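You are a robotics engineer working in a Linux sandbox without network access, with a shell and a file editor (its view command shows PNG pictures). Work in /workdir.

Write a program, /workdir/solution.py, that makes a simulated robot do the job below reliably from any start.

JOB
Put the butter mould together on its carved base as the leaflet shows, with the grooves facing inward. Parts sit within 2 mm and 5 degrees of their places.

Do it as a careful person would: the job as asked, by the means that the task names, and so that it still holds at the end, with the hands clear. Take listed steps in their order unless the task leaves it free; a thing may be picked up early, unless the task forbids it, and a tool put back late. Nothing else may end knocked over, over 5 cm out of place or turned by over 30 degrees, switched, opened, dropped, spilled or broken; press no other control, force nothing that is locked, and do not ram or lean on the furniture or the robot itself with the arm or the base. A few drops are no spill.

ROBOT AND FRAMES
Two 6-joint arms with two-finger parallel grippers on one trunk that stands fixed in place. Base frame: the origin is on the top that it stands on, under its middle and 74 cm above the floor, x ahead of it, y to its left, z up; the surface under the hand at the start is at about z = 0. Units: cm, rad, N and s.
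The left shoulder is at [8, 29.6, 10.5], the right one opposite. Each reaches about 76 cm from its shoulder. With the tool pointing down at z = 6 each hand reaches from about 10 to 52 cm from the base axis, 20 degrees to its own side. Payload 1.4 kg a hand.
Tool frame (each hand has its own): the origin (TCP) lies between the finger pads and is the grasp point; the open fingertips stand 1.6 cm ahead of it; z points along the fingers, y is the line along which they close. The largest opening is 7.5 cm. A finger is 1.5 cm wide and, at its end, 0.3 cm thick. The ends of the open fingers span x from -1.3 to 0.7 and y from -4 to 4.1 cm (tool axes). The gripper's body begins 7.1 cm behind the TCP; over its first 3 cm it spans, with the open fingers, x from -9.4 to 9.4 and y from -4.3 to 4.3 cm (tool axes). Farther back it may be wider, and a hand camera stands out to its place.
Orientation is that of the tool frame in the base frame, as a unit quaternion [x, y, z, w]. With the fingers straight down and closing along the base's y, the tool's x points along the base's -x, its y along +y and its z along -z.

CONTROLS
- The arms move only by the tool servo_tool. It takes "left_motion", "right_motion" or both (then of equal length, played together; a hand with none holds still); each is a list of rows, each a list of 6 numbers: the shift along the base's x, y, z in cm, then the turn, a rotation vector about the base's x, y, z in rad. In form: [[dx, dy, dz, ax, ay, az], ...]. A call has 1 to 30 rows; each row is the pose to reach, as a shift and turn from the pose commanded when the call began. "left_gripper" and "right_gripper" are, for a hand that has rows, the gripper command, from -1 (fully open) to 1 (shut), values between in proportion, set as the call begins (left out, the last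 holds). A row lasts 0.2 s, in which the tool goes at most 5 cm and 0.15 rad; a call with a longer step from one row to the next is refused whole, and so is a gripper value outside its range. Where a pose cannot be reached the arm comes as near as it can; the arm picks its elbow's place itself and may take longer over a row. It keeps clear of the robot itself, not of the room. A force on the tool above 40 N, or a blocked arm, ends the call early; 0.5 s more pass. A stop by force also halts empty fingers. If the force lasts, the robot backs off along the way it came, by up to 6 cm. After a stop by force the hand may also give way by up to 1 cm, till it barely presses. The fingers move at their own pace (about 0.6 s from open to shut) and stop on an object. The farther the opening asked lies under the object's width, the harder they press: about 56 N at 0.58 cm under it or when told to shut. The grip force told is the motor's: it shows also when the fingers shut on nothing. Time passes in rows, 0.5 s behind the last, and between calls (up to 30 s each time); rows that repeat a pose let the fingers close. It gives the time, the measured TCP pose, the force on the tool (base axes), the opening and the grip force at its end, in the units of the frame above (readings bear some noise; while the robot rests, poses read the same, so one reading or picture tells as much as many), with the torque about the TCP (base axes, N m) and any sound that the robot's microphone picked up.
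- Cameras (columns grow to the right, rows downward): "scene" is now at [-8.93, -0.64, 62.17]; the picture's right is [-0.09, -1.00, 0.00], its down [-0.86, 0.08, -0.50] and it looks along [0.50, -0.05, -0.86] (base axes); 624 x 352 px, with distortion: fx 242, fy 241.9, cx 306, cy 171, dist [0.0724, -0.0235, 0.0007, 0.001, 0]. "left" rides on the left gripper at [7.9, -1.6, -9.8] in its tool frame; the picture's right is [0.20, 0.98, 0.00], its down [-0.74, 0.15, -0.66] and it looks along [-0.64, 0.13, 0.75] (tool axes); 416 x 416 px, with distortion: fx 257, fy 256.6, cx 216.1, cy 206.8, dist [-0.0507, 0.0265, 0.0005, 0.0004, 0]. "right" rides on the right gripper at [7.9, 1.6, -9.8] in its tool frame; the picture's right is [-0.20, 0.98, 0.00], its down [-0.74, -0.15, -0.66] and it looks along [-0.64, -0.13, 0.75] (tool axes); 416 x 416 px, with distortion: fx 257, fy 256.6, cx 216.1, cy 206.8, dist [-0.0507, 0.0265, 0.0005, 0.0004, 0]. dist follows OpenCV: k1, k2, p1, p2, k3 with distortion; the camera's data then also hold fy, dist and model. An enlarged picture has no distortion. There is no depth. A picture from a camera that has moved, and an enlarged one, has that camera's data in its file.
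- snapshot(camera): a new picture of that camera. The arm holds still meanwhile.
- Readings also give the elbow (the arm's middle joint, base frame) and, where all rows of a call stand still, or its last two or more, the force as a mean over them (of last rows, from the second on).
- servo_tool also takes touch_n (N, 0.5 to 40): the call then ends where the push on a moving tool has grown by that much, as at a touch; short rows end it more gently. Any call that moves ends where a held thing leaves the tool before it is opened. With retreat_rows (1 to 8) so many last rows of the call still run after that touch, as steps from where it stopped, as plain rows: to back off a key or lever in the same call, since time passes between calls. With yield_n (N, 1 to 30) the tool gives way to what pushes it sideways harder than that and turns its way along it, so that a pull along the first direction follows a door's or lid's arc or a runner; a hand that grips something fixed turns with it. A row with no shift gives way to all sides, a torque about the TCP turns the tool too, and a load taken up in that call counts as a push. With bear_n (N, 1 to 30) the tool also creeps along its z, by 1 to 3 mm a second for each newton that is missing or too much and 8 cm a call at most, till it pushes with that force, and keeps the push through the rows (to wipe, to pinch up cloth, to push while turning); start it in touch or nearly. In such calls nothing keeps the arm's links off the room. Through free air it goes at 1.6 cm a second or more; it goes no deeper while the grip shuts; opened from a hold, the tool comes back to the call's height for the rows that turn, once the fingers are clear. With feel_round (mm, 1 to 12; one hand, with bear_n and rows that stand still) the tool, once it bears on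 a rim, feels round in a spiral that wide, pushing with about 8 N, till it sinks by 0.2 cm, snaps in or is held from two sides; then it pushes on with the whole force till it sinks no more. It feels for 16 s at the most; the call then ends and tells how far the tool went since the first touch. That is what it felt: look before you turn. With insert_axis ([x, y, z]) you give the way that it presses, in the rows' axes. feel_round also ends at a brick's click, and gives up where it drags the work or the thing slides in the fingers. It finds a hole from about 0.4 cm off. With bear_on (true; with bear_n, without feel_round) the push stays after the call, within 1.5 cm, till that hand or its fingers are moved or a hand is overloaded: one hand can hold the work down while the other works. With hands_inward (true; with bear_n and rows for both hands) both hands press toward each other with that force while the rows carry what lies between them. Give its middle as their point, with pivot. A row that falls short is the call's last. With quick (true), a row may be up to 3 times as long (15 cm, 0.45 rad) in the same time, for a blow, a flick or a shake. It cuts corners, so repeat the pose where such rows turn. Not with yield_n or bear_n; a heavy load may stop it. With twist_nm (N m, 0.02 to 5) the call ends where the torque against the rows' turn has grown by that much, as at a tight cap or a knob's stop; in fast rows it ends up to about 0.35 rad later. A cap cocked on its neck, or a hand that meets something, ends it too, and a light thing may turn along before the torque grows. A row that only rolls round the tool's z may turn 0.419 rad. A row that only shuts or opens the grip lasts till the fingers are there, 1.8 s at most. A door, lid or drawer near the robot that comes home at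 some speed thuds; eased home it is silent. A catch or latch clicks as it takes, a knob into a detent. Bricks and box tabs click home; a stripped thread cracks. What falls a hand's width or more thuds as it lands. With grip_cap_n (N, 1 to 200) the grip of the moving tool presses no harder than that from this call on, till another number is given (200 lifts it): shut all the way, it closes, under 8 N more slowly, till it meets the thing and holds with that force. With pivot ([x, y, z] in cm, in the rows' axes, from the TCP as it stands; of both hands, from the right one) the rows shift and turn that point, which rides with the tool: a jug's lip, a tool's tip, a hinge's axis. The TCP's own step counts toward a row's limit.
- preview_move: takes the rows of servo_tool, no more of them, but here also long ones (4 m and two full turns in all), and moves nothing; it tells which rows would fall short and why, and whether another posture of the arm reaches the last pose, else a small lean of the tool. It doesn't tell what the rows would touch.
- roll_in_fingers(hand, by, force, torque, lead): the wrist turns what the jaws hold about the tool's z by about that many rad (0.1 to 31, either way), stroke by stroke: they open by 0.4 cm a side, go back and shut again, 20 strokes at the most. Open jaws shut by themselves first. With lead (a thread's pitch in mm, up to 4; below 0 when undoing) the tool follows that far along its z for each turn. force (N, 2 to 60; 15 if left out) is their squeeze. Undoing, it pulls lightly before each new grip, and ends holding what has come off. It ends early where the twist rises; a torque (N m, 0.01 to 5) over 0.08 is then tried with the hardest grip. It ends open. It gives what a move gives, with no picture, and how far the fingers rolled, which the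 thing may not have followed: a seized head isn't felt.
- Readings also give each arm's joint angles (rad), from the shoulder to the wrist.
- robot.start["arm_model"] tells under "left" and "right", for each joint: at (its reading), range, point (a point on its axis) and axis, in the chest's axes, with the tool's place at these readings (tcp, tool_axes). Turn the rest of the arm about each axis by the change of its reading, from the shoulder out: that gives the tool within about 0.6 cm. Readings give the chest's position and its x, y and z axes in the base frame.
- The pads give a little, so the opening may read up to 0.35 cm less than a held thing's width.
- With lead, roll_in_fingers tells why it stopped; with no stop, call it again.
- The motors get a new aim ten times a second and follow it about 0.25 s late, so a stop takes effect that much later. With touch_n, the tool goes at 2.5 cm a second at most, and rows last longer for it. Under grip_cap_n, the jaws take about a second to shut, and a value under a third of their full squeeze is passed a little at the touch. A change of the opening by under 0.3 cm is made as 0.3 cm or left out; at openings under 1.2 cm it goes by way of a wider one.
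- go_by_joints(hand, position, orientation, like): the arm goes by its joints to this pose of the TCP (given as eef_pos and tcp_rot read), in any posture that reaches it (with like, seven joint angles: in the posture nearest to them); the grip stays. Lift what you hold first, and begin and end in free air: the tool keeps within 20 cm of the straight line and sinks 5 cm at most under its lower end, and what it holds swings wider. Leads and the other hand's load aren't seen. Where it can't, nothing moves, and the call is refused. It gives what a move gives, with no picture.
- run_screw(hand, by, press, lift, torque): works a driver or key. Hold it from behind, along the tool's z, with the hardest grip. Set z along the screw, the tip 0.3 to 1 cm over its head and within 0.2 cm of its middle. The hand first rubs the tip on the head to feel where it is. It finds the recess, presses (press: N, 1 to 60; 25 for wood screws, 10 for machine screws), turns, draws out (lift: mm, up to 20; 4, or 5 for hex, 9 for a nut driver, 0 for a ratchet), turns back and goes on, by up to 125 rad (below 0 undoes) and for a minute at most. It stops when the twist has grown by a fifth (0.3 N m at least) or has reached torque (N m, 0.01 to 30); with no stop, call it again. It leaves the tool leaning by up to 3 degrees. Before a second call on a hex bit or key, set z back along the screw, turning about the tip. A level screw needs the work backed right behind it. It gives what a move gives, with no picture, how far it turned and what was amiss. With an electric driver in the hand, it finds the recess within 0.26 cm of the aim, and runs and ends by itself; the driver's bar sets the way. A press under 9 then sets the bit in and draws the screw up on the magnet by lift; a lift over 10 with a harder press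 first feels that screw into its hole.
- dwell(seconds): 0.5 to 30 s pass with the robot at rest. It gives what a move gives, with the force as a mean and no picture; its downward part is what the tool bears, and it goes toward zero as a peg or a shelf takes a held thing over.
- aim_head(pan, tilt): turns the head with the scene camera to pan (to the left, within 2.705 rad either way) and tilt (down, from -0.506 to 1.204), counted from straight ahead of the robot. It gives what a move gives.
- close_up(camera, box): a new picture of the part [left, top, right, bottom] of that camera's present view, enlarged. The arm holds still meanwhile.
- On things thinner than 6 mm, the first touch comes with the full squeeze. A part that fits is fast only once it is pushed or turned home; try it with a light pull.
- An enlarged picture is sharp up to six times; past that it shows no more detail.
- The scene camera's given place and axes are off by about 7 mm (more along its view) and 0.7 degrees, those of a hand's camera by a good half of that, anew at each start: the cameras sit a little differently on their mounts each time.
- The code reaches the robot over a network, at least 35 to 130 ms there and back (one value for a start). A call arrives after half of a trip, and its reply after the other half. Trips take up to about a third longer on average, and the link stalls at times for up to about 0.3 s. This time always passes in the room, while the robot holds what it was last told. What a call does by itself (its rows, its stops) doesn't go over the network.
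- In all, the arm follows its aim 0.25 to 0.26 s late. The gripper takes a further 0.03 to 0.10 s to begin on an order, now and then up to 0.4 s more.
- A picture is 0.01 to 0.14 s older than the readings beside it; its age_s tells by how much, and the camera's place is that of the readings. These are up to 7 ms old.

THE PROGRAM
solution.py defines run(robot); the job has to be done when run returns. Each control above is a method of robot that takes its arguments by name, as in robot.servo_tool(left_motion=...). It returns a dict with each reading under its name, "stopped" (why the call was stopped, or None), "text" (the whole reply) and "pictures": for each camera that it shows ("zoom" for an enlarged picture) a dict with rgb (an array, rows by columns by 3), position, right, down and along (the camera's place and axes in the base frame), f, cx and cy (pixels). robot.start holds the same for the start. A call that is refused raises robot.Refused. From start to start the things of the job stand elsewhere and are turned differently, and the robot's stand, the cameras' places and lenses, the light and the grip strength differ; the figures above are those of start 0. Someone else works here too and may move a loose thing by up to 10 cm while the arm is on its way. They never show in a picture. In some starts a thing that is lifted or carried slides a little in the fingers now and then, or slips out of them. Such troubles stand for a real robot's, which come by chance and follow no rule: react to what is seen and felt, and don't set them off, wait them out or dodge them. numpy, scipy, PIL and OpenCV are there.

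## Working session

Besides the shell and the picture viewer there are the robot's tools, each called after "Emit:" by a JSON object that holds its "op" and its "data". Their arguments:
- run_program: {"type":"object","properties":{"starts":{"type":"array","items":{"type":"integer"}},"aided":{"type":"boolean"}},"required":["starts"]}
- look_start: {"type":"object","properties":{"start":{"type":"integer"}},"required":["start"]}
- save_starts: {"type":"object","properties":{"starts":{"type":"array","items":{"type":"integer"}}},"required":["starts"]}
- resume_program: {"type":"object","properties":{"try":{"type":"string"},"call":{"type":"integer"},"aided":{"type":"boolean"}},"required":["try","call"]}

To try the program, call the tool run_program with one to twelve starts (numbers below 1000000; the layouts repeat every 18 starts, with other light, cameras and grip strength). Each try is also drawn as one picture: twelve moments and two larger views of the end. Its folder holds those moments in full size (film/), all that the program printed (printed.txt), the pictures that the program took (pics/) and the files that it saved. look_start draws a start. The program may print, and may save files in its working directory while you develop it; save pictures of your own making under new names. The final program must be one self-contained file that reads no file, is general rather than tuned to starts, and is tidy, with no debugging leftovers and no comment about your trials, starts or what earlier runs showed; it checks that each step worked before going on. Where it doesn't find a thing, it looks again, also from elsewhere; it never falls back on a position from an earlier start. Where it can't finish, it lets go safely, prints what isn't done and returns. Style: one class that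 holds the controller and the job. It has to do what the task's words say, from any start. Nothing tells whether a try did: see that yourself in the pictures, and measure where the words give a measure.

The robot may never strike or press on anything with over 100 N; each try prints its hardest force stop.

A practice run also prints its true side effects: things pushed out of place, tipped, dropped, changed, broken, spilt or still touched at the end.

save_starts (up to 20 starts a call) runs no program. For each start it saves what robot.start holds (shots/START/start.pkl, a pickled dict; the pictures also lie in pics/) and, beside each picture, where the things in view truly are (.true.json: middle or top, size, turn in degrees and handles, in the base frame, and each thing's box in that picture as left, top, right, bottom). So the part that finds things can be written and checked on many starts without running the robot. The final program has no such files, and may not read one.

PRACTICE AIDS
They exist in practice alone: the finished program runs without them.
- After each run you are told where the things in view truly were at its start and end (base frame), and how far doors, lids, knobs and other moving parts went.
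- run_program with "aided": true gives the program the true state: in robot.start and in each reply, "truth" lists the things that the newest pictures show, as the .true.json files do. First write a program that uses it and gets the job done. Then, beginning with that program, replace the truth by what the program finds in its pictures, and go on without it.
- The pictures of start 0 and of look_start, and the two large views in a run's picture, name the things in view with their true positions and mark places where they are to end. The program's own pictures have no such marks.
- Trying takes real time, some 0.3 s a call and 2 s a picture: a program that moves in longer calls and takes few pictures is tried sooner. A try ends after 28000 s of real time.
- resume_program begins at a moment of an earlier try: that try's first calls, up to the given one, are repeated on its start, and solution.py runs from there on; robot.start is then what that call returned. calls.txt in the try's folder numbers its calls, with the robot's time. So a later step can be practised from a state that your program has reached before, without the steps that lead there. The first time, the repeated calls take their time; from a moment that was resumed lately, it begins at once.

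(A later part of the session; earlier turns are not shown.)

```bash
cd /workdir && cat src/m_core.py
```

```text
# ---------------------------------------------------------------- the controller and the job

COUNTS = {"base": 1, "plunger": 1, "side": 2, "board": 2, "tie": 2}
FOLDED = np.array([0, -0.5, 0, 1.45, 0, 0])
PARKED = 0.6
HEADROOM = 8.5
REGRIP = 7.0
ROUNDS = 30
FIRST_DOUBT = np.diag(np.repeat([1.2, 0.02, 0.03], [3, 3, 6]) ** 2)
SHAKE = np.array([0.012, 0.012, -0.012, 0.02, -0.02, 0.02])


class MouldBuilder:
    """Drives both arms and the cameras, and does the job. A step that fails raises RuntimeError."""

    def __init__(self, robot):
        self.robot, self.readings = robot, robot.start
        self.troubles = (RuntimeError, ValueError, IndexError, robot.Refused)
        self.chance = np.random.default_rng(1)
        self.arms = [self.new_arm(name) for name in SHOULDERS]
        self.head = Record(pose=np.eye(4), tint=TABLE_TINT, aim=robot.start["head pan, tilt"], wide=None)
        self.parts, self.riders, self.room, self.failed_grips, self.setbacks = [], [], [], [], []
        self.base_moves = 0
        self.table = self.bare = self.inland = self.first_place = self.last_grip = None

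    # ------------------------------------------------------------ arms

    def new_arm(self, name):
        """root and bias correct the readings to where the arm truly is; doubt is their covariance."""
        home, aim, picture = pose(SHOULDERS[name]), self.read_pose(name), self.readings["pictures"][name]
        arm = Record(name=name, home=home, aim=aim, root=home, bias=np.zeros(6), load=None, opening=FULL_OPENING,
                     doubt=FIRST_DOUBT, sag=np.zeros(6), lost=False, stopped=None, tint=TABLE_TINT,
                     looked_from=posture(home, aim), mount=inverse(aim) @ camera_pose(picture), mount_fit=0)
        self.calibrate(arm, picture)
        return arm

    def calibrate(self, arm, picture):
        mount, share = true_mount(picture, arm.mount, self.width(arm))
        if share > max(arm.mount_fit, 0.4):
            arm.mount, arm.mount_fit = mount, share

    def read_pose(self, name):
        return pose(self.readings[f"{name}_eef_pos"], Rotation.from_quat(self.readings[f"{name}_tcp_rot"]).as_matrix())

    def width(self, arm):
        return self.readings[f"{arm.name}_gripper_width"]

    def angles(self, arm):
        return posture(arm.home, self.read_pose(arm.name))

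    def frames(self, arm, angles=None):
        return chain(arm.root, (self.angles(arm) if angles is None else angles) + arm.bias)

    def tool(self, arm):
        return self.frames(arm)[6]

    def angles_for(self, arm, tools):
        return posture(arm.root, tools) - arm.bias

    def body(self, arm):
        frames = self.frames(arm)
        return [Record(pose=frames[6], shape=PAWS)] + [Record(pose=frames[k], shape=s) for k, s in LIMBS.items()]

    def fixtures(self):
        return POLE + [Record(pose=arm.home, shape=FOOT) for arm in self.arms]

    def room_for(self, arm, angles, opening, grip=None, without=None, floor=0.0, others=True):
        """The free distance round the arm in each posture. grip is a load's shape and pose in the hand."""
        frames = self.frames(arm, angles)
        other = next(other for other in self.arms if other is not arm)
        parts = [part for part in self.parts if part is not without and part is not arm.load]
        things = self.room + POLE + parts + (self.body(other) if others else [])
        spheres = np.r_[LIMB_BALLS[6], finger_balls(opening)]
        if grip is not None:
            load = balls(grip.shape, 0.1)
            spheres = np.r_[spheres, np.c_[carry(grip.pose, load[:, :3]), load[:, 3]]]
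        free = [clearance(frames[:, 6], spheres, things + self.fixtures()[len(POLE):], floor),
                clearance(inverse(frames[:, 1]) @ frames[:, 6], spheres, [Record(pose=np.eye(4), shape=LIMBS[1])]) + 0.5]
        free += [clearance(frames[:, k], LIMB_BALLS[k], things) for k in (1, 2, 3)]
        wrist_ahead = (inverse(frames[:, 0]) @ frames[:, 4])[:, 0, 3]
        return np.min(free + [wrist_ahead - 3], 0)

    def room_now(self, arm, angles, floor=0.0):
        if arm.load is None:
            return self.room_for(arm, angles, arm.opening, floor=floor)
        grip = Record(shape=arm.load.shape, pose=arm.load.in_hand)
        return self.room_for(arm, angles, self.width(arm), grip, floor=floor)

    # ------------------------------------------------------------ moving

    def command(self, arm, tools, **options):
        """Plays the read-frame poses as rows, and notes whether they all ran."""
        rows = [gap(tool, arm.aim).round(5).tolist() for tool in tools]
        reply = self.readings = self.robot.servo_tool(**{f"{arm.name}_motion": rows}, **options)
        arm.stopped = reply["stopped"] or next((reply[key] for key in reply if "out of reach" in key), None)
        arm.aim = self.read_pose(arm.name) if arm.stopped else tools[-1]
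        if arm.load is not None:
            arm.load.pose = self.tool(arm) @ arm.load.in_hand
            if self.width(arm) < arm.load.width - 0.55:
                self.forget(arm.load)
                kind, arm.load = arm.load.kind, None
                raise RuntimeError(f"the {kind} slipped out of the fingers")

    def drive(self, arm, goal, pace=3.5):
        """Moves the joints straight to the posture, by at most pace cm a row, easing in and out."""
        arm.sag = np.zeros(6)
        path = np.linspace(posture(arm.home, arm.aim), goal, 30)
        tools = chain(arm.home, path)[:, 6]
        steps = np.array([gap(b, a) for a, b in zip(tools, tools[1:])])
        effort = np.maximum(np.linalg.norm(steps[:, :3], axis=1), np.linalg.norm(steps[:, 3:], axis=1) * 26)
        done = np.r_[0, np.cumsum(effort + 1e-9)] / pace
        count = int(done[-1]) + 1
        marks = np.r_[0.4, np.arange(count) + 1.2, count + 0.6] / (count + 0.6) * done[-1]
        rows = np.stack([np.interp(marks, done, column) for column in path.T], -1)
        for part in np.array_split(chain(arm.home, rows)[:, 6], -(-len(rows) // 20)):
            self.command(arm, part)
            if arm.stopped:
                raise RuntimeError(f"the {arm.name} arm was stopped: {arm.stopped}")

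    def route(self, arm, goal, margin, floor):
        """Postures that lead to the goal in straight joint moves that keep the margin, where the ends allow it."""
        ends = np.array([self.angles(arm), goal])
        allowed = self.room_now(arm, ends, floor) - 0.15

        def passable(first, second):
            line = np.linspace(first, second, int(norm((second - first) * SWEEP) / 1.5) + 2)
            away = np.linalg.norm((line[:, None] - ends) * SWEEP, axis=2)
            needed = np.minimum((allowed + 0.15 * np.maximum(away - 12, 0)).min(1), margin)
            return (self.room_now(arm, line, floor) >= needed).all()

        if passable(*ends):
            return [goal]
        shares = self.chance.uniform(-0.3, 1.3, (400, 1)).clip(0, 1)
        scatter = self.chance.normal((0, -0.5, 0.1, 0, 0, 0), (0.4, 0.6, 0.6, 0.4, 0.3, 0.4), (400, 6))
        nodes = ends[0] + (ends[1] - ends[0]) * shares + scatter * self.chance.uniform(0.05, 1, (400, 1))
        nodes = nodes[leeway(nodes) > 0.04]
        nodes = np.r_[ends, nodes[self.room_now(arm, nodes, floor) > min(allowed.min() + 1, margin)][:150]]
        lengths = np.linalg.norm((nodes[:, None] - nodes) * SWEEP, axis=2) + 3
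        lengths[0, 1] = lengths[1, 0] = 0
        checked = set()
        for _ in range(600):
            onward = dijkstra(lengths, indices=1, return_predecessors=True)[1]
            if onward[0] < 0:
                break
            path = [0]
            while path[-1] != 1:
                path.append(onward[path[-1]])
            for a, b in zip(path, path[1:]):
                if (a, b) not in checked and not passable(nodes[a], nodes[b]):
                    lengths[a, b] = lengths[b, a] = 0
                    break
                checked.add((a, b))
            else:
                return nodes[path[1:]]
        raise RuntimeError(f"no free way for the {arm.name} arm")

    def travel(self, arm, goal, margin=2.0, floor=HEADROOM, pace=3.5):
        if not leeway(goal) >= 0:
            raise RuntimeError(f"out of the {arm.name} arm's reach")
        for stop in self.route(arm, goal, margin, floor):
            self.drive(arm, stop, pace)

    def raised(self, arm, tool, subject=None):
        """A posture close above the tool pose, over everything on the table and with the subject in view."""
        outward = unit((tool[:3, 3] - arm.root[:3, 3]) * (1, 1, 0))
        moves = np.array(list(itertools.product(np.arange(0, 19, 1.5), (0, 3, 7, 12), np.arange(-0.27, 0.9, 0.09))))
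        tools = np.array([nudge(tool, np.r_[Z * up - outward * back, np.cross(outward, Z) * tilt])
                          for up, back, tilt in moves])
        angles = self.angles_for(arm, tools)
        usable = leeway(angles) > 0.005
        if not usable.any():
            raise RuntimeError(f"the {arm.name} arm cannot rise")
        angles = angles[usable]
        costs = np.abs(moves[usable]) @ (0.3, 0.7, 10) + 100 * np.maximum(0.05 - leeway(angles), 0)
        if subject is not None:
            box = np.c_[corners(subject.shape.bounds), np.ones(8)].T
            points = (inverse(tools[usable] @ arm.mount) @ subject.pose)[:, :3] @ box
            costs += 30 * ramp(np.abs(points[:, :2]).max(1) / np.maximum(points[:, 2], 1), 0.6, 0.9).mean(1)
        return angles[np.argmin(costs - 10 * np.minimum(self.room_now(arm, angles, HEADROOM), 2.2))]

    def rise(self, arm):
        if self.room_now(arm, self.angles(arm)[None], HEADROOM)[0] < 1.5:
            self.travel(arm, self.raised(arm, self.tool(arm)), 1.0, 0.0, 2.0)

    def edge_away(self, arm):
        """Frees an arm that has been stopped, by the short move that gains the most room."""
        now = self.angles(arm)
        steps = 2.5 * unit(self.chance.normal(size=(60, 6))) / SWEEP
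        steps = steps[leeway(now + steps) >= min(leeway(now), 0.01)]
        room = sum(self.room_now(arm, now + share * steps) for share in (0.3, 0.6, 1))
        self.drive(arm, now + steps[room.argmax()], 1.0)

    def park(self, arm, azimuth=PARKED):
        goal = FOLDED + np.eye(6)[0] * azimuth * np.sign(arm.home[1, 3])
        if norm(self.angles(arm) - goal) > 0.1:
            self.rise(arm)
            self.travel(arm, goal)

    def set_opening(self, arm, opening):
        self.command(arm, [arm.aim], **{f"{arm.name}_gripper": float(np.clip(1 - 2 * opening / FULL_OPENING, -1, 1))})
        arm.opening = opening
```

```bash
cd /workdir && cat src/q_job.py
```

```text
    # ------------------------------------------------------------ handling

    def aims(self, arm, tools):
        """The joint angles to command for the tool poses, with the arm's sag made up for."""
        angles = self.angles_for(arm, tools) + arm.sag
        if leeway(angles).min() < -0.05:
            raise RuntimeError(f"out of the {arm.name} arm's reach")
        return angles

    def play(self, arm, angles):
        """Plays small steps of the joints, after a move to the first posture if that is farther off."""
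        angles, sag = np.clip(angles, LOW, HIGH), arm.sag
        if norm((angles[0] - posture(arm.home, arm.aim)) * np.maximum(SWEEP, 30)) > 2.5:
            self.drive(arm, angles[0], 1.0)
        arm.sag = sag
        self.command(arm, chain(arm.home, angles)[:, 6])

    def glide(self, arm, goal, pace=1.0):
        """Moves the tool to the goal in a straight line."""
        start = self.tool(arm)
        step = gap(goal, start)
        count = min(int(max(norm(step[:3]), norm(step[3:]) * 20) / pace) + 2, 30)
        self.play(arm, self.aims(arm, np.array([blend(start, goal, (k + 1) / count) for k in range(count)])))

    def settle(self, arm, goal, size=1.0, free=False):
        """Works the joints to and fro round the goal, less and less, so that their friction lets them come to it."""
        angles = self.aims(arm, goal)
        self.play(arm, [angles + size * SHAKE * (1 - k / 8) * (-1) ** k for k in range(8) for _ in range(2)] + [angles])
        if free:
            arm.sag = 0.35 * arm.sag + 0.65 * np.clip(angles - self.angles(arm), -0.02, 0.02)

    def above(self, arm, tool):
        return self.tool(arm)[2, 3] - tool[2, 3]

    def lift(self, arm, height):
        """Raises the hand straight up, as far as the arm allows."""
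        tools = np.array([lifted(self.tool(arm), h) for h in np.linspace(0, height, 8)])
        within = np.cumprod(leeway(self.angles_for(arm, tools) + arm.sag) > 0.005).sum()
        if within > 1:
            self.glide(arm, tools[within - 1])

    def take(self, part, seats):
        choice = self.plan(part, seats, self.arms, 0.07)
        if choice.cost == np.inf:
            raise RuntimeError(f"no way to take the {part.kind}")
        arm, self.last_grip = choice.arm, choice
        for other in self.arms:
            if other is not arm:
                self.park(other)
        self.rise(arm)
        self.set_opening(arm, max(choice.opening, 5))
        self.travel(arm, self.raised(arm, choice.tool, part))
        self.watch()
        self.look(arm, part)
        choice = self.plan(part, seats, [arm], 0.04)
        if choice.cost == np.inf:
            raise RuntimeError(f"no way to take the {part.kind}")
        self.last_grip, in_part = choice, inverse(part.pose) @ choice.tool
        self.set_opening(arm, choice.opening)
        self.travel(arm, self.angles_for(arm, backed_off(choice.tool, HOVER)), 1.0, 0.0, 2.0)
        self.look(arm, part)
        self.glide(arm, backed_off(part.pose @ in_part, HOVER - 1))
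        self.glide(arm, part.pose @ in_part)
        self.settle(arm, part.pose @ in_part)
        self.trace('at grip', arm, part.pose @ in_part)
        self.set_opening(arm, 0)
        if abs(self.width(arm) - choice.width + 0.1) > 0.35:
            self.set_opening(arm, choice.opening)
            raise RuntimeError(f"the fingers missed the {part.kind}")
        height = DEPTHS[part.kind] + 1 if part.on_base else 2
        arm.load, part.width, part.in_hand = part, choice.width, inverse(choice.grip)
        part.on_base, part.seat, part.tries = False, None, 0
        self.lift(arm, height)
        return arm

    def trace(self, *_):
        pass

    def release(self, arm, spare):
        part, arm.load = arm.load, None
        part.in_hand = None
        self.set_opening(arm, min(part.width + spare, opening_for(part.width)))
        self.glide(arm, backed_off(self.tool(arm), HOVER))

    def put_down(self, arm, place):
        part = arm.load
        self.travel(arm, self.raised(arm, place @ inverse(part.in_hand)))
        self.watch()
        self.look(arm, part)
        self.travel(arm, self.angles_for(arm, lifted(place, 2.5) @ inverse(part.in_hand)), 1.0, 0.0, 2.0)
        self.look(arm, part)
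        self.lower(arm, place)
        self.look(arm, part)

    def let_go(self, arm):
        """Sets the load down on free table, by the arm's readings alone."""
        part, places = arm.load, self.resting_places(arm.load)
        place = places[self.rest_costs(arm, places, present_grip(part), 0.02).argmin()]
        self.rise(arm)
        self.travel(arm, self.raised(arm, place @ inverse(part.in_hand)))
        self.lower(arm, place)

    def lower(self, arm, place):
        """Sets the load on the table from close by."""
        part = arm.load
        self.glide(arm, lifted(place, 2) @ inverse(part.in_hand))
        for depth in (0.3, 0.8, 1.3):
            goal = lifted(place, -depth) @ inverse(part.in_hand)
            self.glide(arm, goal, 0.5)
            if self.above(arm, goal) > 0.4:
                break
        self.trace('put down', arm, place @ inverse(part.in_hand))
        part.pose = part.rest = on_table(part.kind, place[:3, :3], middle_of(part))
        self.release(arm, SPARE)

    def rim_offset(self, goal):
        """Once both sides stand: how far their upper rim is seen off its true place, beside the goal."""
        sides = [side for side in self.named("side") if side.seat is not None]
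        spots = [np.array([goal[0, 3], side.seat[1, 3], RIM]) for side in sides]
        offsets = [carry(side.rest @ inverse(side.seat), spot) - spot for side, spot in zip(sides, spots)]
        return np.mean(offsets, 0) * (1, 1, 0) if len(sides) == 2 else 0 * Z

    def insert(self, arm, seat, goal):
        """Sets the load into the seat, unless it proves to be held badly for that.

        A tie comes down a little outside its seat and slides in against the sides' steps.
        """
        part, base, depth = arm.load, self.base(), DEPTHS[arm.load.kind]
        outward = X * np.sign(goal[0, 3]) * 0.4 * (part.kind == "tie")

        def tool_at(height, shift=outward):
            return base.pose @ pose(shift + Z * height) @ goal @ inverse(part.in_hand)

        self.travel(arm, self.raised(arm, tool_at(depth + 1.2), base))
        self.watch()
        self.look(arm, base)
        self.travel(arm, self.angles_for(arm, tool_at(depth + 1.2)), 0.8, 0.0, 2.0)
        self.settle(arm, tool_at(depth + 1.2), free=True)
        self.look(arm, base)
        if self.seat_costs(arm, part, [goal], present_grip(part), 0.02).min() == np.inf:
            return
        for attempt in range(5):
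            shift = outward + self.chance.normal(0, 0.03 * attempt, 3) * (1, 1, 0)
            self.settle(arm, tool_at(depth + 0.45, shift + self.rim_offset(goal)), free=True)
            self.look(arm, base)
            self.trace('hover seen', arm, tool_at(depth + 0.45, shift + self.rim_offset(goal)))
            mouth = tool_at(depth, shift + self.rim_offset(goal))
            if self.enter(arm, mouth) and self.push_home(arm, seat, tool_at, outward):
                break
            self.lift(arm, -self.above(arm, tool_at(depth + 0.8)))
        else:
            raise RuntimeError(f"the {part.kind} does not go in")
        part.on_base, part.seat, part.rest, part.pose = True, seat, goal, base.pose @ goal
        self.release(arm, 0.75)
        part.proofs += self.check_seat(part, self.look(arm, part, 0))

    def enter(self, arm, mouth):
        """Works the load down past the tool pose in which it meets the seat's mouth. Tells whether it went in."""
        angles = self.aims(arm, np.array([lifted(mouth, height) for height in np.linspace(0.4, -0.7, 20)]))
        self.play(arm, np.r_[angles + SHAKE * 0.8 * (-1) ** (np.arange(20)[:, None] // 2), angles[-1:]])
        self.trace('entered', arm, lifted(mouth, -0.7))
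        if self.above(arm, mouth) > -0.3:
            self.settle(arm, lifted(mouth, -0.7), 1.5)
            self.trace('wiggled', arm, lifted(mouth, -0.7))
        return self.above(arm, mouth) < -0.3

    def push_home(self, arm, seat, tool_at, outward):
        """Lowers a load that has entered its seat, as long as it follows. Tells whether the pictures show it there."""
        depth = DEPTHS[arm.load.kind]
        for height in np.linspace(depth - 0.7, -0.1, int(depth / 1.5) + 2)[1:]:
            self.glide(arm, tool_at(height), 0.4)
            if self.above(arm, tool_at(height)) > 1.2:
                return False
        for push in (0.4, 0.8):
            if outward.any() or push > 0.4:
                self.settle(arm, tool_at(-0.4 * push, -push * outward), 0.8)
            self.look(arm, self.base())
            self.trace('down seen', arm, tool_at(0, 0 * X))
            seen = inverse(self.base().pose) @ arm.load.pose
            error = misfit(arm.load.kind, seen, seat)
            if error < 2.5 if depth > 2 else error < 0.5 + push and seen[2, 3] - seat[2, 3] < 0.4:
                return True
        return False

    # ------------------------------------------------------------ the job

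    def free_seats(self, kind):
        return [seat for seat in SEATS[kind] if not any(part.seat is seat for part in self.parts)]

    def next_kind(self):
        return next((kind for kind in SEATS if self.free_seats(kind)), None)

    def choose(self, kind):
        """The next part to take, and the seats that it may go to. Parts of later steps come off the base first."""
        for later in itertools.takewhile(lambda other: other != kind, reversed(SEATS)):
            for part in self.named(later):
                if part.on_base:
                    return part, SEATS[later]
        loose, seats = [part for part in self.named(kind) if part.seat is None], self.free_seats(kind)
        if len(loose) == 1 or any(part.on_base for part in loose):
            return max(loose, key=lambda part: part.on_base), seats
        costs = np.minimum([[self.plan(part, [seat], self.arms, 0.07).cost for seat in seats] for part in loose], 100)
        index, seat = np.unravel_index((costs + 0.9 * costs[::-1, ::-1]).argmin(), (2, 2))
        return loose[index], [seats[seat]]

    def advance(self, kind):
        """Brings one part to its seat, or to a place on the table where it can be taken better."""
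        arm = next((arm for arm in self.arms if arm.load is not None), None)
        if arm is None:
            part, seats = self.choose(kind)
            arm = self.take(part, seats)
        else:
            part, seats = arm.load, self.free_seats(arm.load.kind)
            part.tries += 1
        choice = self.plan(part, seats, [arm], 0.02, part.kind == kind and part.tries < 2)
        if choice.cost == np.inf:
            raise RuntimeError(f"no way to bring the {part.kind} to its place")
        self.rise(arm)
        if choice.seat is None:
            self.put_down(arm, choice.goal)
        else:
            self.insert(arm, choice.seat, choice.goal)

    def move_base(self):
        place = self.handier_place() if self.base_moves < 3 else None
        if place is not None:
            self.base_moves += 1
            arm = self.take(self.base(), [inverse(self.base().pose) @ place])
            self.lower(arm, place)
            self.look(arm, self.base())

    def withdraw(self):
        """Draws both hands up out of the work."""
        for arm in self.arms:
            if arm.load is not None and arm.load.kind == "base":
                self.lower(arm, arm.load.rest)
            elif self.room_now(arm, self.angles(arm)[None])[0] < 1:
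                self.lift(arm, 3 if arm.load is None else DEPTHS[arm.load.kind] + 1)
            if arm.stopped:
                self.edge_away(arm)

    def clear_away(self, arm):
        if arm.load is not None:
            self.let_go(arm)
        self.park(arm)

    def start_afresh(self):
        """Empties the hands, and forgets the loose parts and the arms' corrections."""
        for arm in self.arms:
            self.clear_away(arm)
            arm.lost = True
        self.parts = [part for part in self.parts if part.kind == "base" or part.on_base]

    def note_setback(self, trouble):
        """Tells whether the same trouble keeps coming back at the same step of the job."""
        self.report(trouble)
        self.failed_grips += [self.last_grip] if self.last_grip else []
        self.last_grip = None
        self.setbacks.append((str(trouble), sum(part.seat is not None for part in self.parts)))
        return self.setbacks.count(self.setbacks[-1]) % 3 == 0

    def give_up(self):
        """Sets down what the hands hold, draws them back and tells what is left to do."""
        for arm in self.arms * 3:
            try:
                self.withdraw()
                self.clear_away(arm)
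            except self.troubles as trouble:
                self.report(trouble)
        left = [f"{len(self.free_seats(kind))} x {kind}" for kind in SEATS if self.free_seats(kind)]
        print("Not done: " + (", ".join(left) or "the last check"))

    def build(self):
        stuck = False
        for _ in range(ROUNDS):
            try:
                self.withdraw()
                if stuck:
                    self.start_afresh()
                stuck = False
                self.survey()
                if self.next_kind() is None:
                    print("The butter mould is put together.")
                    return
                self.move_base()
                for _ in range(20):
                    if self.next_kind() is not None:
                        self.advance(self.next_kind())
            except self.troubles as trouble:
                stuck = self.note_setback(trouble)
        self.give_up()

    def report(self, trouble):
        print(trouble)
```

```bash
cd /workdir && cat src/o_plan.py && cat harness.py && cat build.py
```

```text
    # ------------------------------------------------------------ planning

    def named(self, kind):
        return [part for part in self.parts if part.kind == kind]

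    def base(self):
        return self.named("base")[0]

    def effort(self, arm, stations, margin):
        """What it costs to pass through these sets of tool poses.

        It is more near the joints' limits, when slanted, and where the hand's camera looks past the table.
        """
        free = leeway(self.angles_for(arm, np.array(stations))).min(0)
        height, camera_height = stations[0][..., 2, 3], (stations[0] @ arm.mount)[..., 2, 3]
        costs = 60 * np.maximum(0.25 - free, 0) ** 2 + 200 * np.maximum(margin - free, 0)
        costs += 2 * (1 + stations[0][..., 2, 2])
        return np.where(free > 0.005, costs + np.maximum(1.5 * height - camera_height - 1.5, 0), np.inf)

    def access(self, arm, tools, openings, lift, without, margin):
        """What it costs to stand in each tool pose, to back off from it and to rise from it by lift."""
        stations = [tools, backed_off(tools, HOVER), lifted(tools, lift)]
        costs = self.effort(arm, stations, margin)
        for opening, station in itertools.product(np.unique(openings), stations):
            chosen = np.flatnonzero(np.isfinite(costs) & (openings == opening))
            if len(chosen):
                free = self.room_for(arm, self.angles_for(arm, station[chosen]), opening, without=without, others=False)
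                costs[chosen] += np.where(free > (-0.2 if arm.load else 0), 0.5 * np.maximum(1 - free, 0), np.inf)
        return costs

    def ways_to_take(self, arm, part, margin):
        """For each grip, the best tool pose and opening. Closing askew on a thin part turns it into line.

        Grips like those that have led to trouble cost more.
        """
        grips = GRIPS[part.kind]
        ways = Record(grips=grips, costs=np.full(len(grips.costs), np.inf), tools=grips.tools.copy(),
                      openings=grips.widths.copy())
        others = [other for other in self.parts if other is not part] + self.room + self.fixtures()
        for twist in TWISTS:
            frames = np.array([swing(place, Z * twist * DEG) for place in carry(part.pose, grips.pads)]) @ part.pose
            tools = frames @ grips.tools
            openings = np.minimum(opening_for(grips.widths) + abs(twist) / 12, FULL_OPENING)
            costs = self.access(arm, tools, openings, 2.0, None if twist else part, margin) + grips.costs
            if twist:
                free = (grips.widths < 2) & (clearance(frames, balls(part.shape, 0), others) > 0.5)
                costs += np.where(free, 3 + abs(twist) / 15, np.inf)
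            for failed in self.failed_grips:
                steps = np.abs((tools - failed.tool) @ pose(PAD))[:, :3]
                same_way = (failed.arm is arm) & (steps[..., :3].max((1, 2)) < 0.3)
                costs += (steps[..., 3].max(1) < 1.5) * (2 + 2 * same_way)
            better = costs < ways.costs
            ways.costs[better], ways.tools[better] = costs[better], tools[better]
            ways.openings[better] = openings[better]
        return ways

    def seat_costs(self, arm, part, seats, grips, margin):
        """The cost of setting the part into each of the seats with each of the grips."""
        slant = 1 + grips.tools[:, 2, 2]
        over_side = (part.kind == "tie") & (np.abs(grips.tools[:, 1, 3]) > 2.2)
        own = 8 * slant + 100 * np.maximum(slant - 0.22, 0) + 2 * grips.costs
        own[(slant >= 0.55) | over_side] = np.inf
        stations = [lifted(self.base().pose @ seat, 0.1) @ grips.tools for seat in seats]
        return np.array([own + self.access(arm, tools, grips.widths + 0.6, DEPTHS[part.kind] + 0.5, part, margin)
                         for tools in stations])

    def resting_places(self, part):
        """Poses on bare table, where the part can be put down to be taken in another way."""
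        cells = np.argwhere(cv2.erode(self.bare, disc(norm(part.shape.bounds[1, :2]) + 1)))[:, ::-1]
        places = cell_place(self.chance.permutation(cells))
        reach = np.min([np.linalg.norm(places - arm.root[:2, 3], axis=1) for arm in self.arms], 0)
        rests = [np.eye(3)]
        if part.rest[2, 2] < 0.9:
            rests += [part.rest[:3, :3], turn(TIPPED[part.kind]), turn(-TIPPED[part.kind])]
        frames = np.array([on_table(part.kind, turn(Z * self.chance.uniform(0, 7)) @ rests[k % len(rests)], place)
                           for k, place in enumerate(places[(reach > 16) & (reach < 55) & (places[:, 0] > 8)][:600])])
        frames = frames.reshape(-1, 4, 4)
        others = self.room + self.fixtures() + [other for other in self.parts if other is not part]
        return frames[clearance(frames, balls(part.shape, 0), others) > 4]

    def rest_costs(self, arm, places, grips, margin):
        """The cost of each grip at each resting place, with only the table in the way.

        Places cost more if they are crowded, close to the robot's body or near the rim of the known table.
        """
        costs = np.full((len(places), len(grips.tools)), np.inf)
        spheres = np.r_[LIMB_BALLS[6], finger_balls(4)]
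        stances = np.unique(places[:, 2].round(2), axis=0, return_inverse=True)[1].ravel()
        for stance in set(stances):
            rows = np.flatnonzero(stances == stance)
            free = np.flatnonzero(clearance(places[rows[0]] @ grips.tools, spheres, [], 0) > 0.02)
            tools = places[rows, None] @ grips.tools[free]
            costs[np.ix_(rows, free)] = self.effort(arm, [tools, lifted(tools, 4)], margin) + grips.costs[free]
        apart = np.min([np.linalg.norm(places[:, :2, 3] - part.pose[:2, 3], axis=1) for part in self.parts], 0)
        crowding = np.interp(apart, (8, 20, 60), (1.2, 0, 0.6)) + np.interp(places[:, 0, 3], (16, 24), (2, 0))
        crowding += np.interp(np.linalg.norm(places[:, :2, 3] - arm.root[:2, 3], axis=1), (17, 25), (3, 0))
        columns, rows = ((places[:, :2, 3] - MAP_CORNER) / CELL).astype(int).T
        return costs + (crowding + np.interp(self.inland[rows, columns], (10, 22), (3, 0)))[:, None]

    def onward_costs(self, part, seats, places):
        """For each resting place, the cost of bringing the part on to a seat, by way of more such places if need be."""
        grips = GRIPS[part.kind]
        resting = np.hstack([self.rest_costs(arm, places, grips, 0.12) for arm in self.arms])
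        holding = np.hstack([self.seat_costs(arm, part, seats, grips, 0.08).min(0) for arm in self.arms])
        for _ in range(3):
            onward = (resting + holding).min(1)
            holding = np.minimum(holding, (resting + onward[:, None]).min(0, initial=np.inf) + REGRIP)
        return onward

    def plan(self, part, seats, arms, margin, direct=True):
        """The best way to bring the part to one of the seats or, failing that, to a resting place."""
        seats, turned = zip(*[(seat, same) for seat in seats for same in alike(part.kind, seat)])
        choices = []
        for arm in arms:
            if arm.load is part:
                choices.append((arm, Record(grips=present_grip(part), costs=[0], tools=[self.tool(arm)], openings=[0])))
            else:
                choices.append((arm, self.ways_to_take(arm, part, margin)))

        def best(arm, ways, costs, goals, labels):
            row, grip = np.unravel_index((costs + ways.costs).argmin(), costs.shape)
            return Record(cost=costs[row, grip] + ways.costs[grip], arm=arm, tool=ways.tools[grip], row=row,
                          opening=ways.openings[grip], grip=ways.grips.tools[grip], width=ways.grips.widths[grip],
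                          goal=goals[row], seat=labels[row])

        options = [best(arm, ways, self.seat_costs(arm, part, turned, ways.grips, margin), turned, seats)
                   for arm, ways in choices if direct]
        detour = part.kind != "base" and all(option.cost > REGRIP for option in options)
        places = self.resting_places(part) if detour else []
        if len(places):
            onward = self.onward_costs(part, turned, places)[:, None] + REGRIP
            for arm, ways in choices:
                costs = self.rest_costs(arm, places, ways.grips, margin) + onward
                for _ in range(30):
                    option = best(arm, ways, costs, places, [None] * len(places))
                    tools, openings = (option.goal @ option.grip)[None], np.array([option.width + 1])
                    if self.access(arm, tools, openings, 4, part, margin)[0] < np.inf:
                        options.append(option)
                        break
                    costs[option.row] = np.inf
        return min(options, key=lambda option: option.cost, default=Record(cost=np.inf))

    def awkwardness(self, frame):
        """What the hardest seat costs, by reach alone, if the base stands in this pose."""
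        arm, worst = min(self.arms, key=lambda arm: norm(arm.home[:3, 3] - frame[:3, 3])), 0
        for kind, seat in [(kind, seat) for kind in SEATS for seat in SEATS[kind]]:
            grips = GRIPS[kind].tools[(GRIPS[kind].tools[:, 2, 2] < -0.7) & (GRIPS[kind].costs < 0.9)]
            tools = np.array([frame @ same @ grips for same in alike(kind, seat)])
            costs = self.effort(arm, [tools, backed_off(tools, HOVER), lifted(tools, DEPTHS[kind] + 1)], 0.1)
            worst = max(worst, (costs + 8 * (1 + grips[:, 2, 2])).min())
        return min(worst, 20)

    def handier_place(self):
        """Where a seat is awkward to reach: a better pose for the empty base, close to where it first stood."""
        base = self.base()
        now = self.awkwardness(base.pose)
        if now < 2.5 or any(part.on_base or part.in_hand is not None for part in self.parts):
            return None
        others = self.room + self.fixtures() + [part for part in self.parts if part is not base]
        options = [(now - 1, None)]
        for shift, way, yaw in itertools.product((2, 3.6), np.arange(12) * 30 * DEG, np.arange(-20, 21, 10) * DEG):
            place = nudge(self.first_place, np.r_[turn(Z * way) @ X * shift, Z * yaw])
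            path = np.array([blend(base.pose, place, share) for share in (0.25, 0.5, 0.75, 1)])
            free = clearance(path, balls(base.shape, 0), others)
            if free.min() > 1:
                options.append((self.awkwardness(place) + 0.05 * shift + 0.5 * abs(yaw) + 0.2 * (5 - free[-1]), place))
        return min(options, key=lambda option: option[0])[1]
"""Development wrapper: logs calls, draws overlays."""
import sys
sys.path.insert(0,'/workdir')
from built import *
#TAIL
import pickle,time,traceback
np.set_printoptions(precision=2,suppress=True,linewidth=170)
def draw_marks(marks,scale):
    im=cv2.resize(marks.view.rgb,None,fx=scale,fy=scale,interpolation=cv2.INTER_CUBIC)
    for p,o,me in zip(marks.pixels,marks.open,marks.met):
        c=(90,90,255) if not o else (0,255,0) if me else (255,0,0)
        cv2.circle(im,tuple(np.round(((p+.5)*scale-.5)*8).astype(int)),8,c,-1,cv2.LINE_AA,3)
    return im
class Log:
    def __init__(s,r): s.r=r; s.start=r.start; s.Refused=r.Refused; s.log=[('start',{},r.start)]
    def __getattr__(s,n):
        def f(**kw):
            x=getattr(s.r,n)(**kw); s.log.append((n,kw,x)); return x
        return f
def fmt(g): return '['+' '.join(f'{v*10:.1f}' for v in g[:3])+' | '+' '.join(f'{np.degrees(v):.2f}' for v in g[3:])+']'
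class Dev(MouldBuilder):
    out=None; count=0; folder='.'
    def say(s,*a):
        if s.out is None: s.out=open(s.folder+'/dev.txt','w')
        n=s.robot.i-1 if hasattr(type(s.robot),'replay') else len(s.robot.log)-1
        print(n,f"{s.readings['time']:.0f}s",*a,file=s.out,flush=True)
    def note(s,arm,result,rough):
        s.count+=1
        hand=result.links[0]
        txt=f"  look{s.count} {arm.name[0]} sw={rough:.2f} hand{fmt(gap(hand.child.pose,hand.expected))} st={hand.strain:.1f} "
        txt+=' '.join(f"{p.kind}:{support(result,[p])[0]},{support(result,[p])[1]:.2f}" for p in s.parts if support(result,[p])[0]>10)
        if arm.load is not None: txt+=' load'+fmt(gap(inverse(hand.child.pose)@arm.load.pose@pose(carry(inverse(arm.load.in_hand),PAD)),arm.load.in_hand@pose(carry(inverse(arm.load.in_hand),PAD))))
        s.say(txt)
        ims=[draw_marks(m,2 if m.view.size[0]==416 else 832/352*.6) for m in result.found]
        if ims:
            h=max(i.shape[0] for i in ims)
            cv2.imwrite(f'{s.folder}/look{s.count:03d}.jpg',np.hstack([np.pad(i,((0,h-i.shape[0]),(0,0),(0,0))) for i in ims])[...,::-1])
    def look(s,arm,subject,*a,**k):
        if not hasattr(s,'snaps'): s.snaps={}
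        n=s.robot.i-1 if hasattr(type(s.robot),'replay') else len(s.robot.log)-1
        w=s.head.wide; head=Record(**{**vars(s.head),'wide':None}); head.wide=Record(carrier=head,mount=w.mount,size=w.size,focal=w.focal,centre=w.centre,lens=w.lens)
        s.snaps[s.count+1]=pickle.dumps((n,s.parts,s.arms,head,s.room,arm,subject,a,{k:v for k,v in s.readings.items() if k!='pictures'}))
        return super().look(arm,subject,*a,**k)
    def trace(s,what,arm,goal):
        g=gap(s.tool(arm),goal)
        if arm.load is not None:
            g=gap(arm.load.pose,goal@arm.load.in_hand); R=s.base().pose[:3,:3]; g=np.r_[g[:3]@R,g[3:]@R]
        s.say(what,fmt(g),'F',s.readings[arm.name+'_force'],'w',s.width(arm))
    def trace_seat(s,part,seen,share):
        m=pose(part.shape.bounds.mean(0)); s.say('seat',part.kind,seen,f'{share:.2f}',fmt(gap(part.rest@m,nearest(part.kind,part.seat,part.rest)@m)))
    def plan(s,part,seats,arms,margin,direct=True):
        o=super().plan(part,seats,arms,margin,direct)
        if o.cost==np.inf: s.say('plan',part.kind,'none'); return o
        s.say(f"plan {part.kind} at {part.pose[:2,3]} n={len(seats)} {o.arm.name} cost {o.cost:.1f} slant {np.degrees(np.arccos(np.clip(-o.grip[2,2],-1,1))):.0f} twist {np.degrees(gap(o.tool,part.pose@o.grip)[5]):.0f} pad {carry(o.grip,PAD)} ->",'seat' if o.seat is not None else 'rest',o.goal[:3,3])
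        return o
    def report(s,t):
        s.say('TROUBLE',t); print(len(s.robot.log)-1,t)
    def survey(s):
        try: super().survey()
        finally: s.say('survey:',' '.join(f"{p.kind}({middle_of(p)[0]:.1f},{middle_of(p)[1]:.1f},{middle_of(p)[2]:.1f})"+('S' if p.seat is not None else '' if p.pose[2,2]>.99 else f'T{np.degrees(np.arccos(p.pose[2,2])):.0f}') for p in s.parts))
class Drop(Dev):
    """Lets each kind of part fall once, soon after it is taken."""
    kinds=('side','board','tie','plunger'); top=7
    def take(s,part,seats):
        arm=super().take(part,seats)
        if not hasattr(s,'dropped'): s.dropped=set(); s.luck=np.random.default_rng(int(s.robot.start['pictures']['scene']['rgb'].sum()))
        if part.kind in s.kinds and part.kind not in s.dropped and (s.luck.random()<.5 or len(s.free_seats(part.kind))==1):
            s.dropped.add(part.kind)
            h=s.luck.uniform(1,s.top); step=np.r_[s.luck.normal(0,1,2),0,s.luck.normal(0,.15,3)]
            try: s.lift(arm,h); s.glide(arm,nudge(s.tool(arm),step))
            except RuntimeError: pass
            s.say('TEST drop',part.kind,round(h+2,1)); s.set_opening(arm,part.width+1); s.lift(arm,4); s.set_opening(arm,0)
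        return arm
class Fall(Dev):
    """Lets the first part of each kind fall from about 10 cm, a little way toward the base."""
    kinds=('side','board','tie','plunger')
    def take(s,part,seats):
        arm=super().take(part,seats)
        if not hasattr(s,'dropped'): s.dropped=set(); s.luck=np.random.default_rng(int(s.robot.start['pictures']['scene']['rgb'].sum()))
        if part.kind in s.kinds and part.kind not in s.dropped:
            s.dropped.add(part.kind)
            h=s.luck.uniform(6,10); way=unit((s.base().pose[:3,3]-part.pose[:3,3])*(1,1,0))*s.luck.uniform(0,6)
            try: s.lift(arm,h); s.glide(arm,nudge(s.tool(arm),np.r_[way,s.luck.normal(0,.1,3)]))
            except RuntimeError:
                if arm.load is None: raise
            s.say('TEST drop',part.kind,round(h+2,1)); s.set_opening(arm,part.width+1); s.lift(arm,3); s.set_opening(arm,0)
        return arm
    def report(s,t):
        super().report(t); s.same=getattr(s,'same',0)+1 if 'cannot find' in str(t) or 'no way' in str(t) else 0
        if s.same>=3: raise KeyError('stuck')
class FallTie(Fall):
    kinds=('tie',)
class Shift(Dev):
    """Spoils the beliefs: as if parts or the base had been moved, and as if loads had slid."""
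    def dice(s):
        if not hasattr(s,'luck'): s.luck=np.random.default_rng(int(s.robot.start['pictures']['scene']['rgb'].sum())); s.done=set()
        return s.luck
    def once(s,key,p):
        r=s.dice().random()<p and key not in s.done
        if r: s.done.add(key)
        return r
    def move(s,part):
        d=turn(Z*s.luck.uniform(0,7))@X*s.luck.uniform(1,9); m=pose(d)@swing(middle_of(part),Z*s.luck.normal(0,.2)*(s.luck.random()<.5))
        s.say('TEST move',part.kind,d)
        part.pose=part.rest=m@part.pose
        if part.kind=='base':
            for p in s.parts:
                if p.on_base: p.pose=part.pose@p.rest
    def take(s,part,seats):
        if not part.on_base and s.once('m'+part.kind,.4): s.move(part)
        arm=super().take(part,seats)
        if part.kind!='base' and s.once('s'+part.kind,.6):
            step=(s.luck.normal(0,.3),0,s.luck.normal(0,.3)); a=s.luck.normal(0,.15)
            s.say('TEST slide',part.kind,np.array(step),round(np.degrees(a)))
            part.in_hand=pose(step)@swing(PAD,Y*a)@part.in_hand
        return arm
    def insert(s,arm,seat,goal):
        if s.once('b'+arm.load.kind,.3): s.move(s.base())
        return super().insert(arm,seat,goal)
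class Undo(Dev):
    """Once the ties are on: as if a board were seen out of its seat. Then, the plunger never goes in."""
    def advance(s,kind):
        if kind=='plunger' and not hasattr(s,'undone'):
            s.undone=1; s.named('board')[0].seat=None; s.say('TEST unseat'); return
        return super().advance(kind)
class Quit(Dev):
    """Gives up while a part is held."""
    def insert(s,arm,seat,goal):
        if arm.load.kind=='board':
            s.travel(arm,s.raised(arm,s.base().pose@lifted(goal,7)@inverse(arm.load.in_hand),s.base()))
            s.give_up(); raise KeyError('quit')
        return super().insert(arm,seat,goal)
class Jam(Dev):
    """Drives each arm against its own body several times, and counts the rounds till it is parked again."""
    def build(s):
        s.survey(); rng=np.random.default_rng(int(s.robot.start['pictures']['scene']['rgb'].sum())); out=[]
        for arm in s.arms:
            s.set_opening(arm,3.4)
            goals=rng.uniform(LOW+.05,HIGH-.05,(100000,6)); goals[:,0]=rng.uniform(-1.3,.2,100000)*np.sign(arm.home[1,3])
            f=chain(arm.home,goals); goals=goals[(f[:,6,2,3]>4)&(f[:,6,2,3]<14)&(f[:,6,2,2]<-.6)&(leeway(goals)>.03)&(f[:,6,0,3]>5)]
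            free=s.room_for(arm,goals,3.4); goals=goals[(free<-2)&(free>-5)]; n=0
            for g in goals:
                a=s.angles(arm); path=np.linspace(a,g,30); f=s.frames(arm,path); sp=np.r_[LIMB_BALLS[6],finger_balls(3.4)]
                if clearance(f[:,6],sp,s.parts+s.room,1).min()<2: continue
                try: s.drive(arm,g,2.0); why='none'
                except RuntimeError as e: why=str(e)[-60:]
                s.say('JAM',arm.name,s.angles(arm),s.room_now(arm,s.angles(arm)[None]),why)
                for k in range(8):
                    try: s.withdraw(); s.park(arm); break
                    except s.troubles as e: s.say('  again',str(e)[-70:],s.angles(arm))
                out.append(k if why!='none' else -1); n+=1
                if n>=12 or k==7: break
        print(out)
class Afresh(Dev):
    """As if the first board and the first tie could never be made out in the fingers; and a board is hidden from the first three views."""
    def look(s,arm,subject,*a,**k):
        s.spoil=getattr(s,'spoil',{})
        if arm.load is not None and arm.load.kind in('side','tie') and s.spoil.setdefault(arm.load.kind,arm.load) is arm.load:
            raise RuntimeError('TEST cannot tell '+arm.load.kind)
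        return super().look(arm,subject,*a,**k)
    def identify(s,views):
        super().identify(views); s.hide=getattr(s,'hide',0)+1
        if s.hide<=5: s.forget(s.named('board')[-1])
class Chaos(Dev):
    """Raises made-up troubles wherever real ones can arise."""
    left=11
    def maybe(s,p,what):
        if not hasattr(s,'luck'): s.luck=np.random.default_rng(int(s.robot.start['pictures']['scene']['rgb'].sum()))
        if s.luck.random()<p and s.left>0:
            s.left-=1; raise RuntimeError('T '+what+' in '+'/'.join(f.name for f in traceback.extract_stack()[-5:-2]))
    def report(s,t):
        s.say('TROUBLE',t)
        if not str(t).startswith('T '): print(len(s.robot.log)-1,t)
    def watch(s): super().watch(); s.maybe(.06,'watch')
    def look(s,arm,*a,**k):
        try: s.maybe(.05,'look')
        except RuntimeError: arm.lost=True; raise
        return super().look(arm,*a,**k)
    def drive(s,arm,goal,pace=3.5):
        try: s.maybe(.025,'drive')
        except RuntimeError:
            super().drive(arm,(posture(arm.home,arm.aim)+goal)/2,pace); arm.stopped='test'; raise
        return super().drive(arm,goal,pace)
    def aims(s,arm,tools): s.maybe(.025,'aims'); return super().aims(arm,tools)
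def go(robot,cls=Dev,job='build'):
    r=Log(robot); b=cls(r); t=time.time(); c=time.process_time()
    try: getattr(b,job)()
    except Exception: b.say(traceback.format_exc()); print(traceback.format_exc()[-400:])
    print('calls',len(r.log),'real',round(time.time()-t),'cpu',round(time.process_time()-c),'seated',sum(p.seat is not None for p in b.parts))
    pickle.dump(r.log,open('log.pkl','wb')); pickle.dump(getattr(b,'snaps',{}),open('snaps.pkl','wb'))
"""python3 build.py [final|dev|<TestClass>]: built.py = the core; solution.py = core + run (final) or core + harness."""
import glob,sys,re
def source(): return ''.join(open(f).read() for f in sorted(glob.glob('/workdir/src/*.py')))
if __name__=='__main__':
    core=source(); open('/workdir/built.py','w').write(core)
    mode=sys.argv[1] if sys.argv[1:] else 'Dev'
    if mode=='final':
        core=re.sub(r'\n    def (note|trace|trace_seat)\(self, \*_\):\n        pass\n','',core)
        core=re.sub(r'\n +self\.(note|trace|trace_seat)\(.*','',core)
        core=core.replace('\n    def report(self, trouble):\n        print(trouble)\n','').replace('self.report(','print(')
        core=core.replace('rgb=picture["rgb"], ','')
        out=core+'\n\ndef run(robot):\n    MouldBuilder(robot).build()\n'
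    else:
        out=core+open('/workdir/harness.py').read().split('#TAIL')[1]+f'\ndef run(robot): go(robot,({mode},)[int(robot.start["pictures"]["scene"]["rgb"].sum())%len(({mode},))])\n'
    open('/workdir/solution.py','w').write(out)
```

```bash
cd /workdir && ls | head -50; ls -d runs/* tries/* 2>/dev/null | tail -20; cat show.sh; cat check.py
```

```text
__pycache__
build.py
built.py
check.py
dev.py
ed.py
exp_lib.py
harness.py
mont.py
pics
runs
shots
show.sh
solution.py
src
start0
tmp
runs/027_start246
runs/027_start247
runs/027_start248
runs/027_start249
runs/027_start250
runs/027_start251
runs/028_start247
runs/028_start248
runs/029_start0
runs/030_start1
runs/030_start13
runs/031_start252
runs/031_start253
runs/031_start254
runs/032_start255
runs/032_start256
runs/032_start257
runs/032_start258
runs/032_start259
runs/032_start260
#!/bin/bash
# show.sh RUN [pattern]: condensed dev log
grep -v '^  File\|^    \|^$' /workdir/runs/$1/dev.txt | sed -E 's/ (tie|board|side|plunger|base):([0-9]+),(0\.[7-9][0-9]|1\.00)//g' | grep -E "${2:-.}" | cut -c1-200
"""check.py RUNPREFIX: compact summary of dev logs"""
import sys,glob,re,pickle
for d in sorted(glob.glob(f'/workdir/runs/{sys.argv[1]}_start*'),key=lambda d:int(d.split('start')[1])):
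    L=open(d+'/dev.txt').read().splitlines()
    c=lambda p:sum(bool(re.search(p,l)) for l in L)
    F=max(max(abs(float(x)) for x in re.search(r'F \[(.*?)\]',l).group(1).split(',')) for l in L if ' F [' in l)
    print(d.split('start')[1],'takes',c('at grip'),'hovers',c('hover seen'),'wiggles',c('wiggled'),'downs',c('down seen'),'rests',c('put down'),'refind',c('sw=-1'),'Fmax',F,[l.split('TROUBLE')[0].split()[0]+l.split('TROUBLE')[1] for l in L if 'TROUBLE' in l][:4])
```

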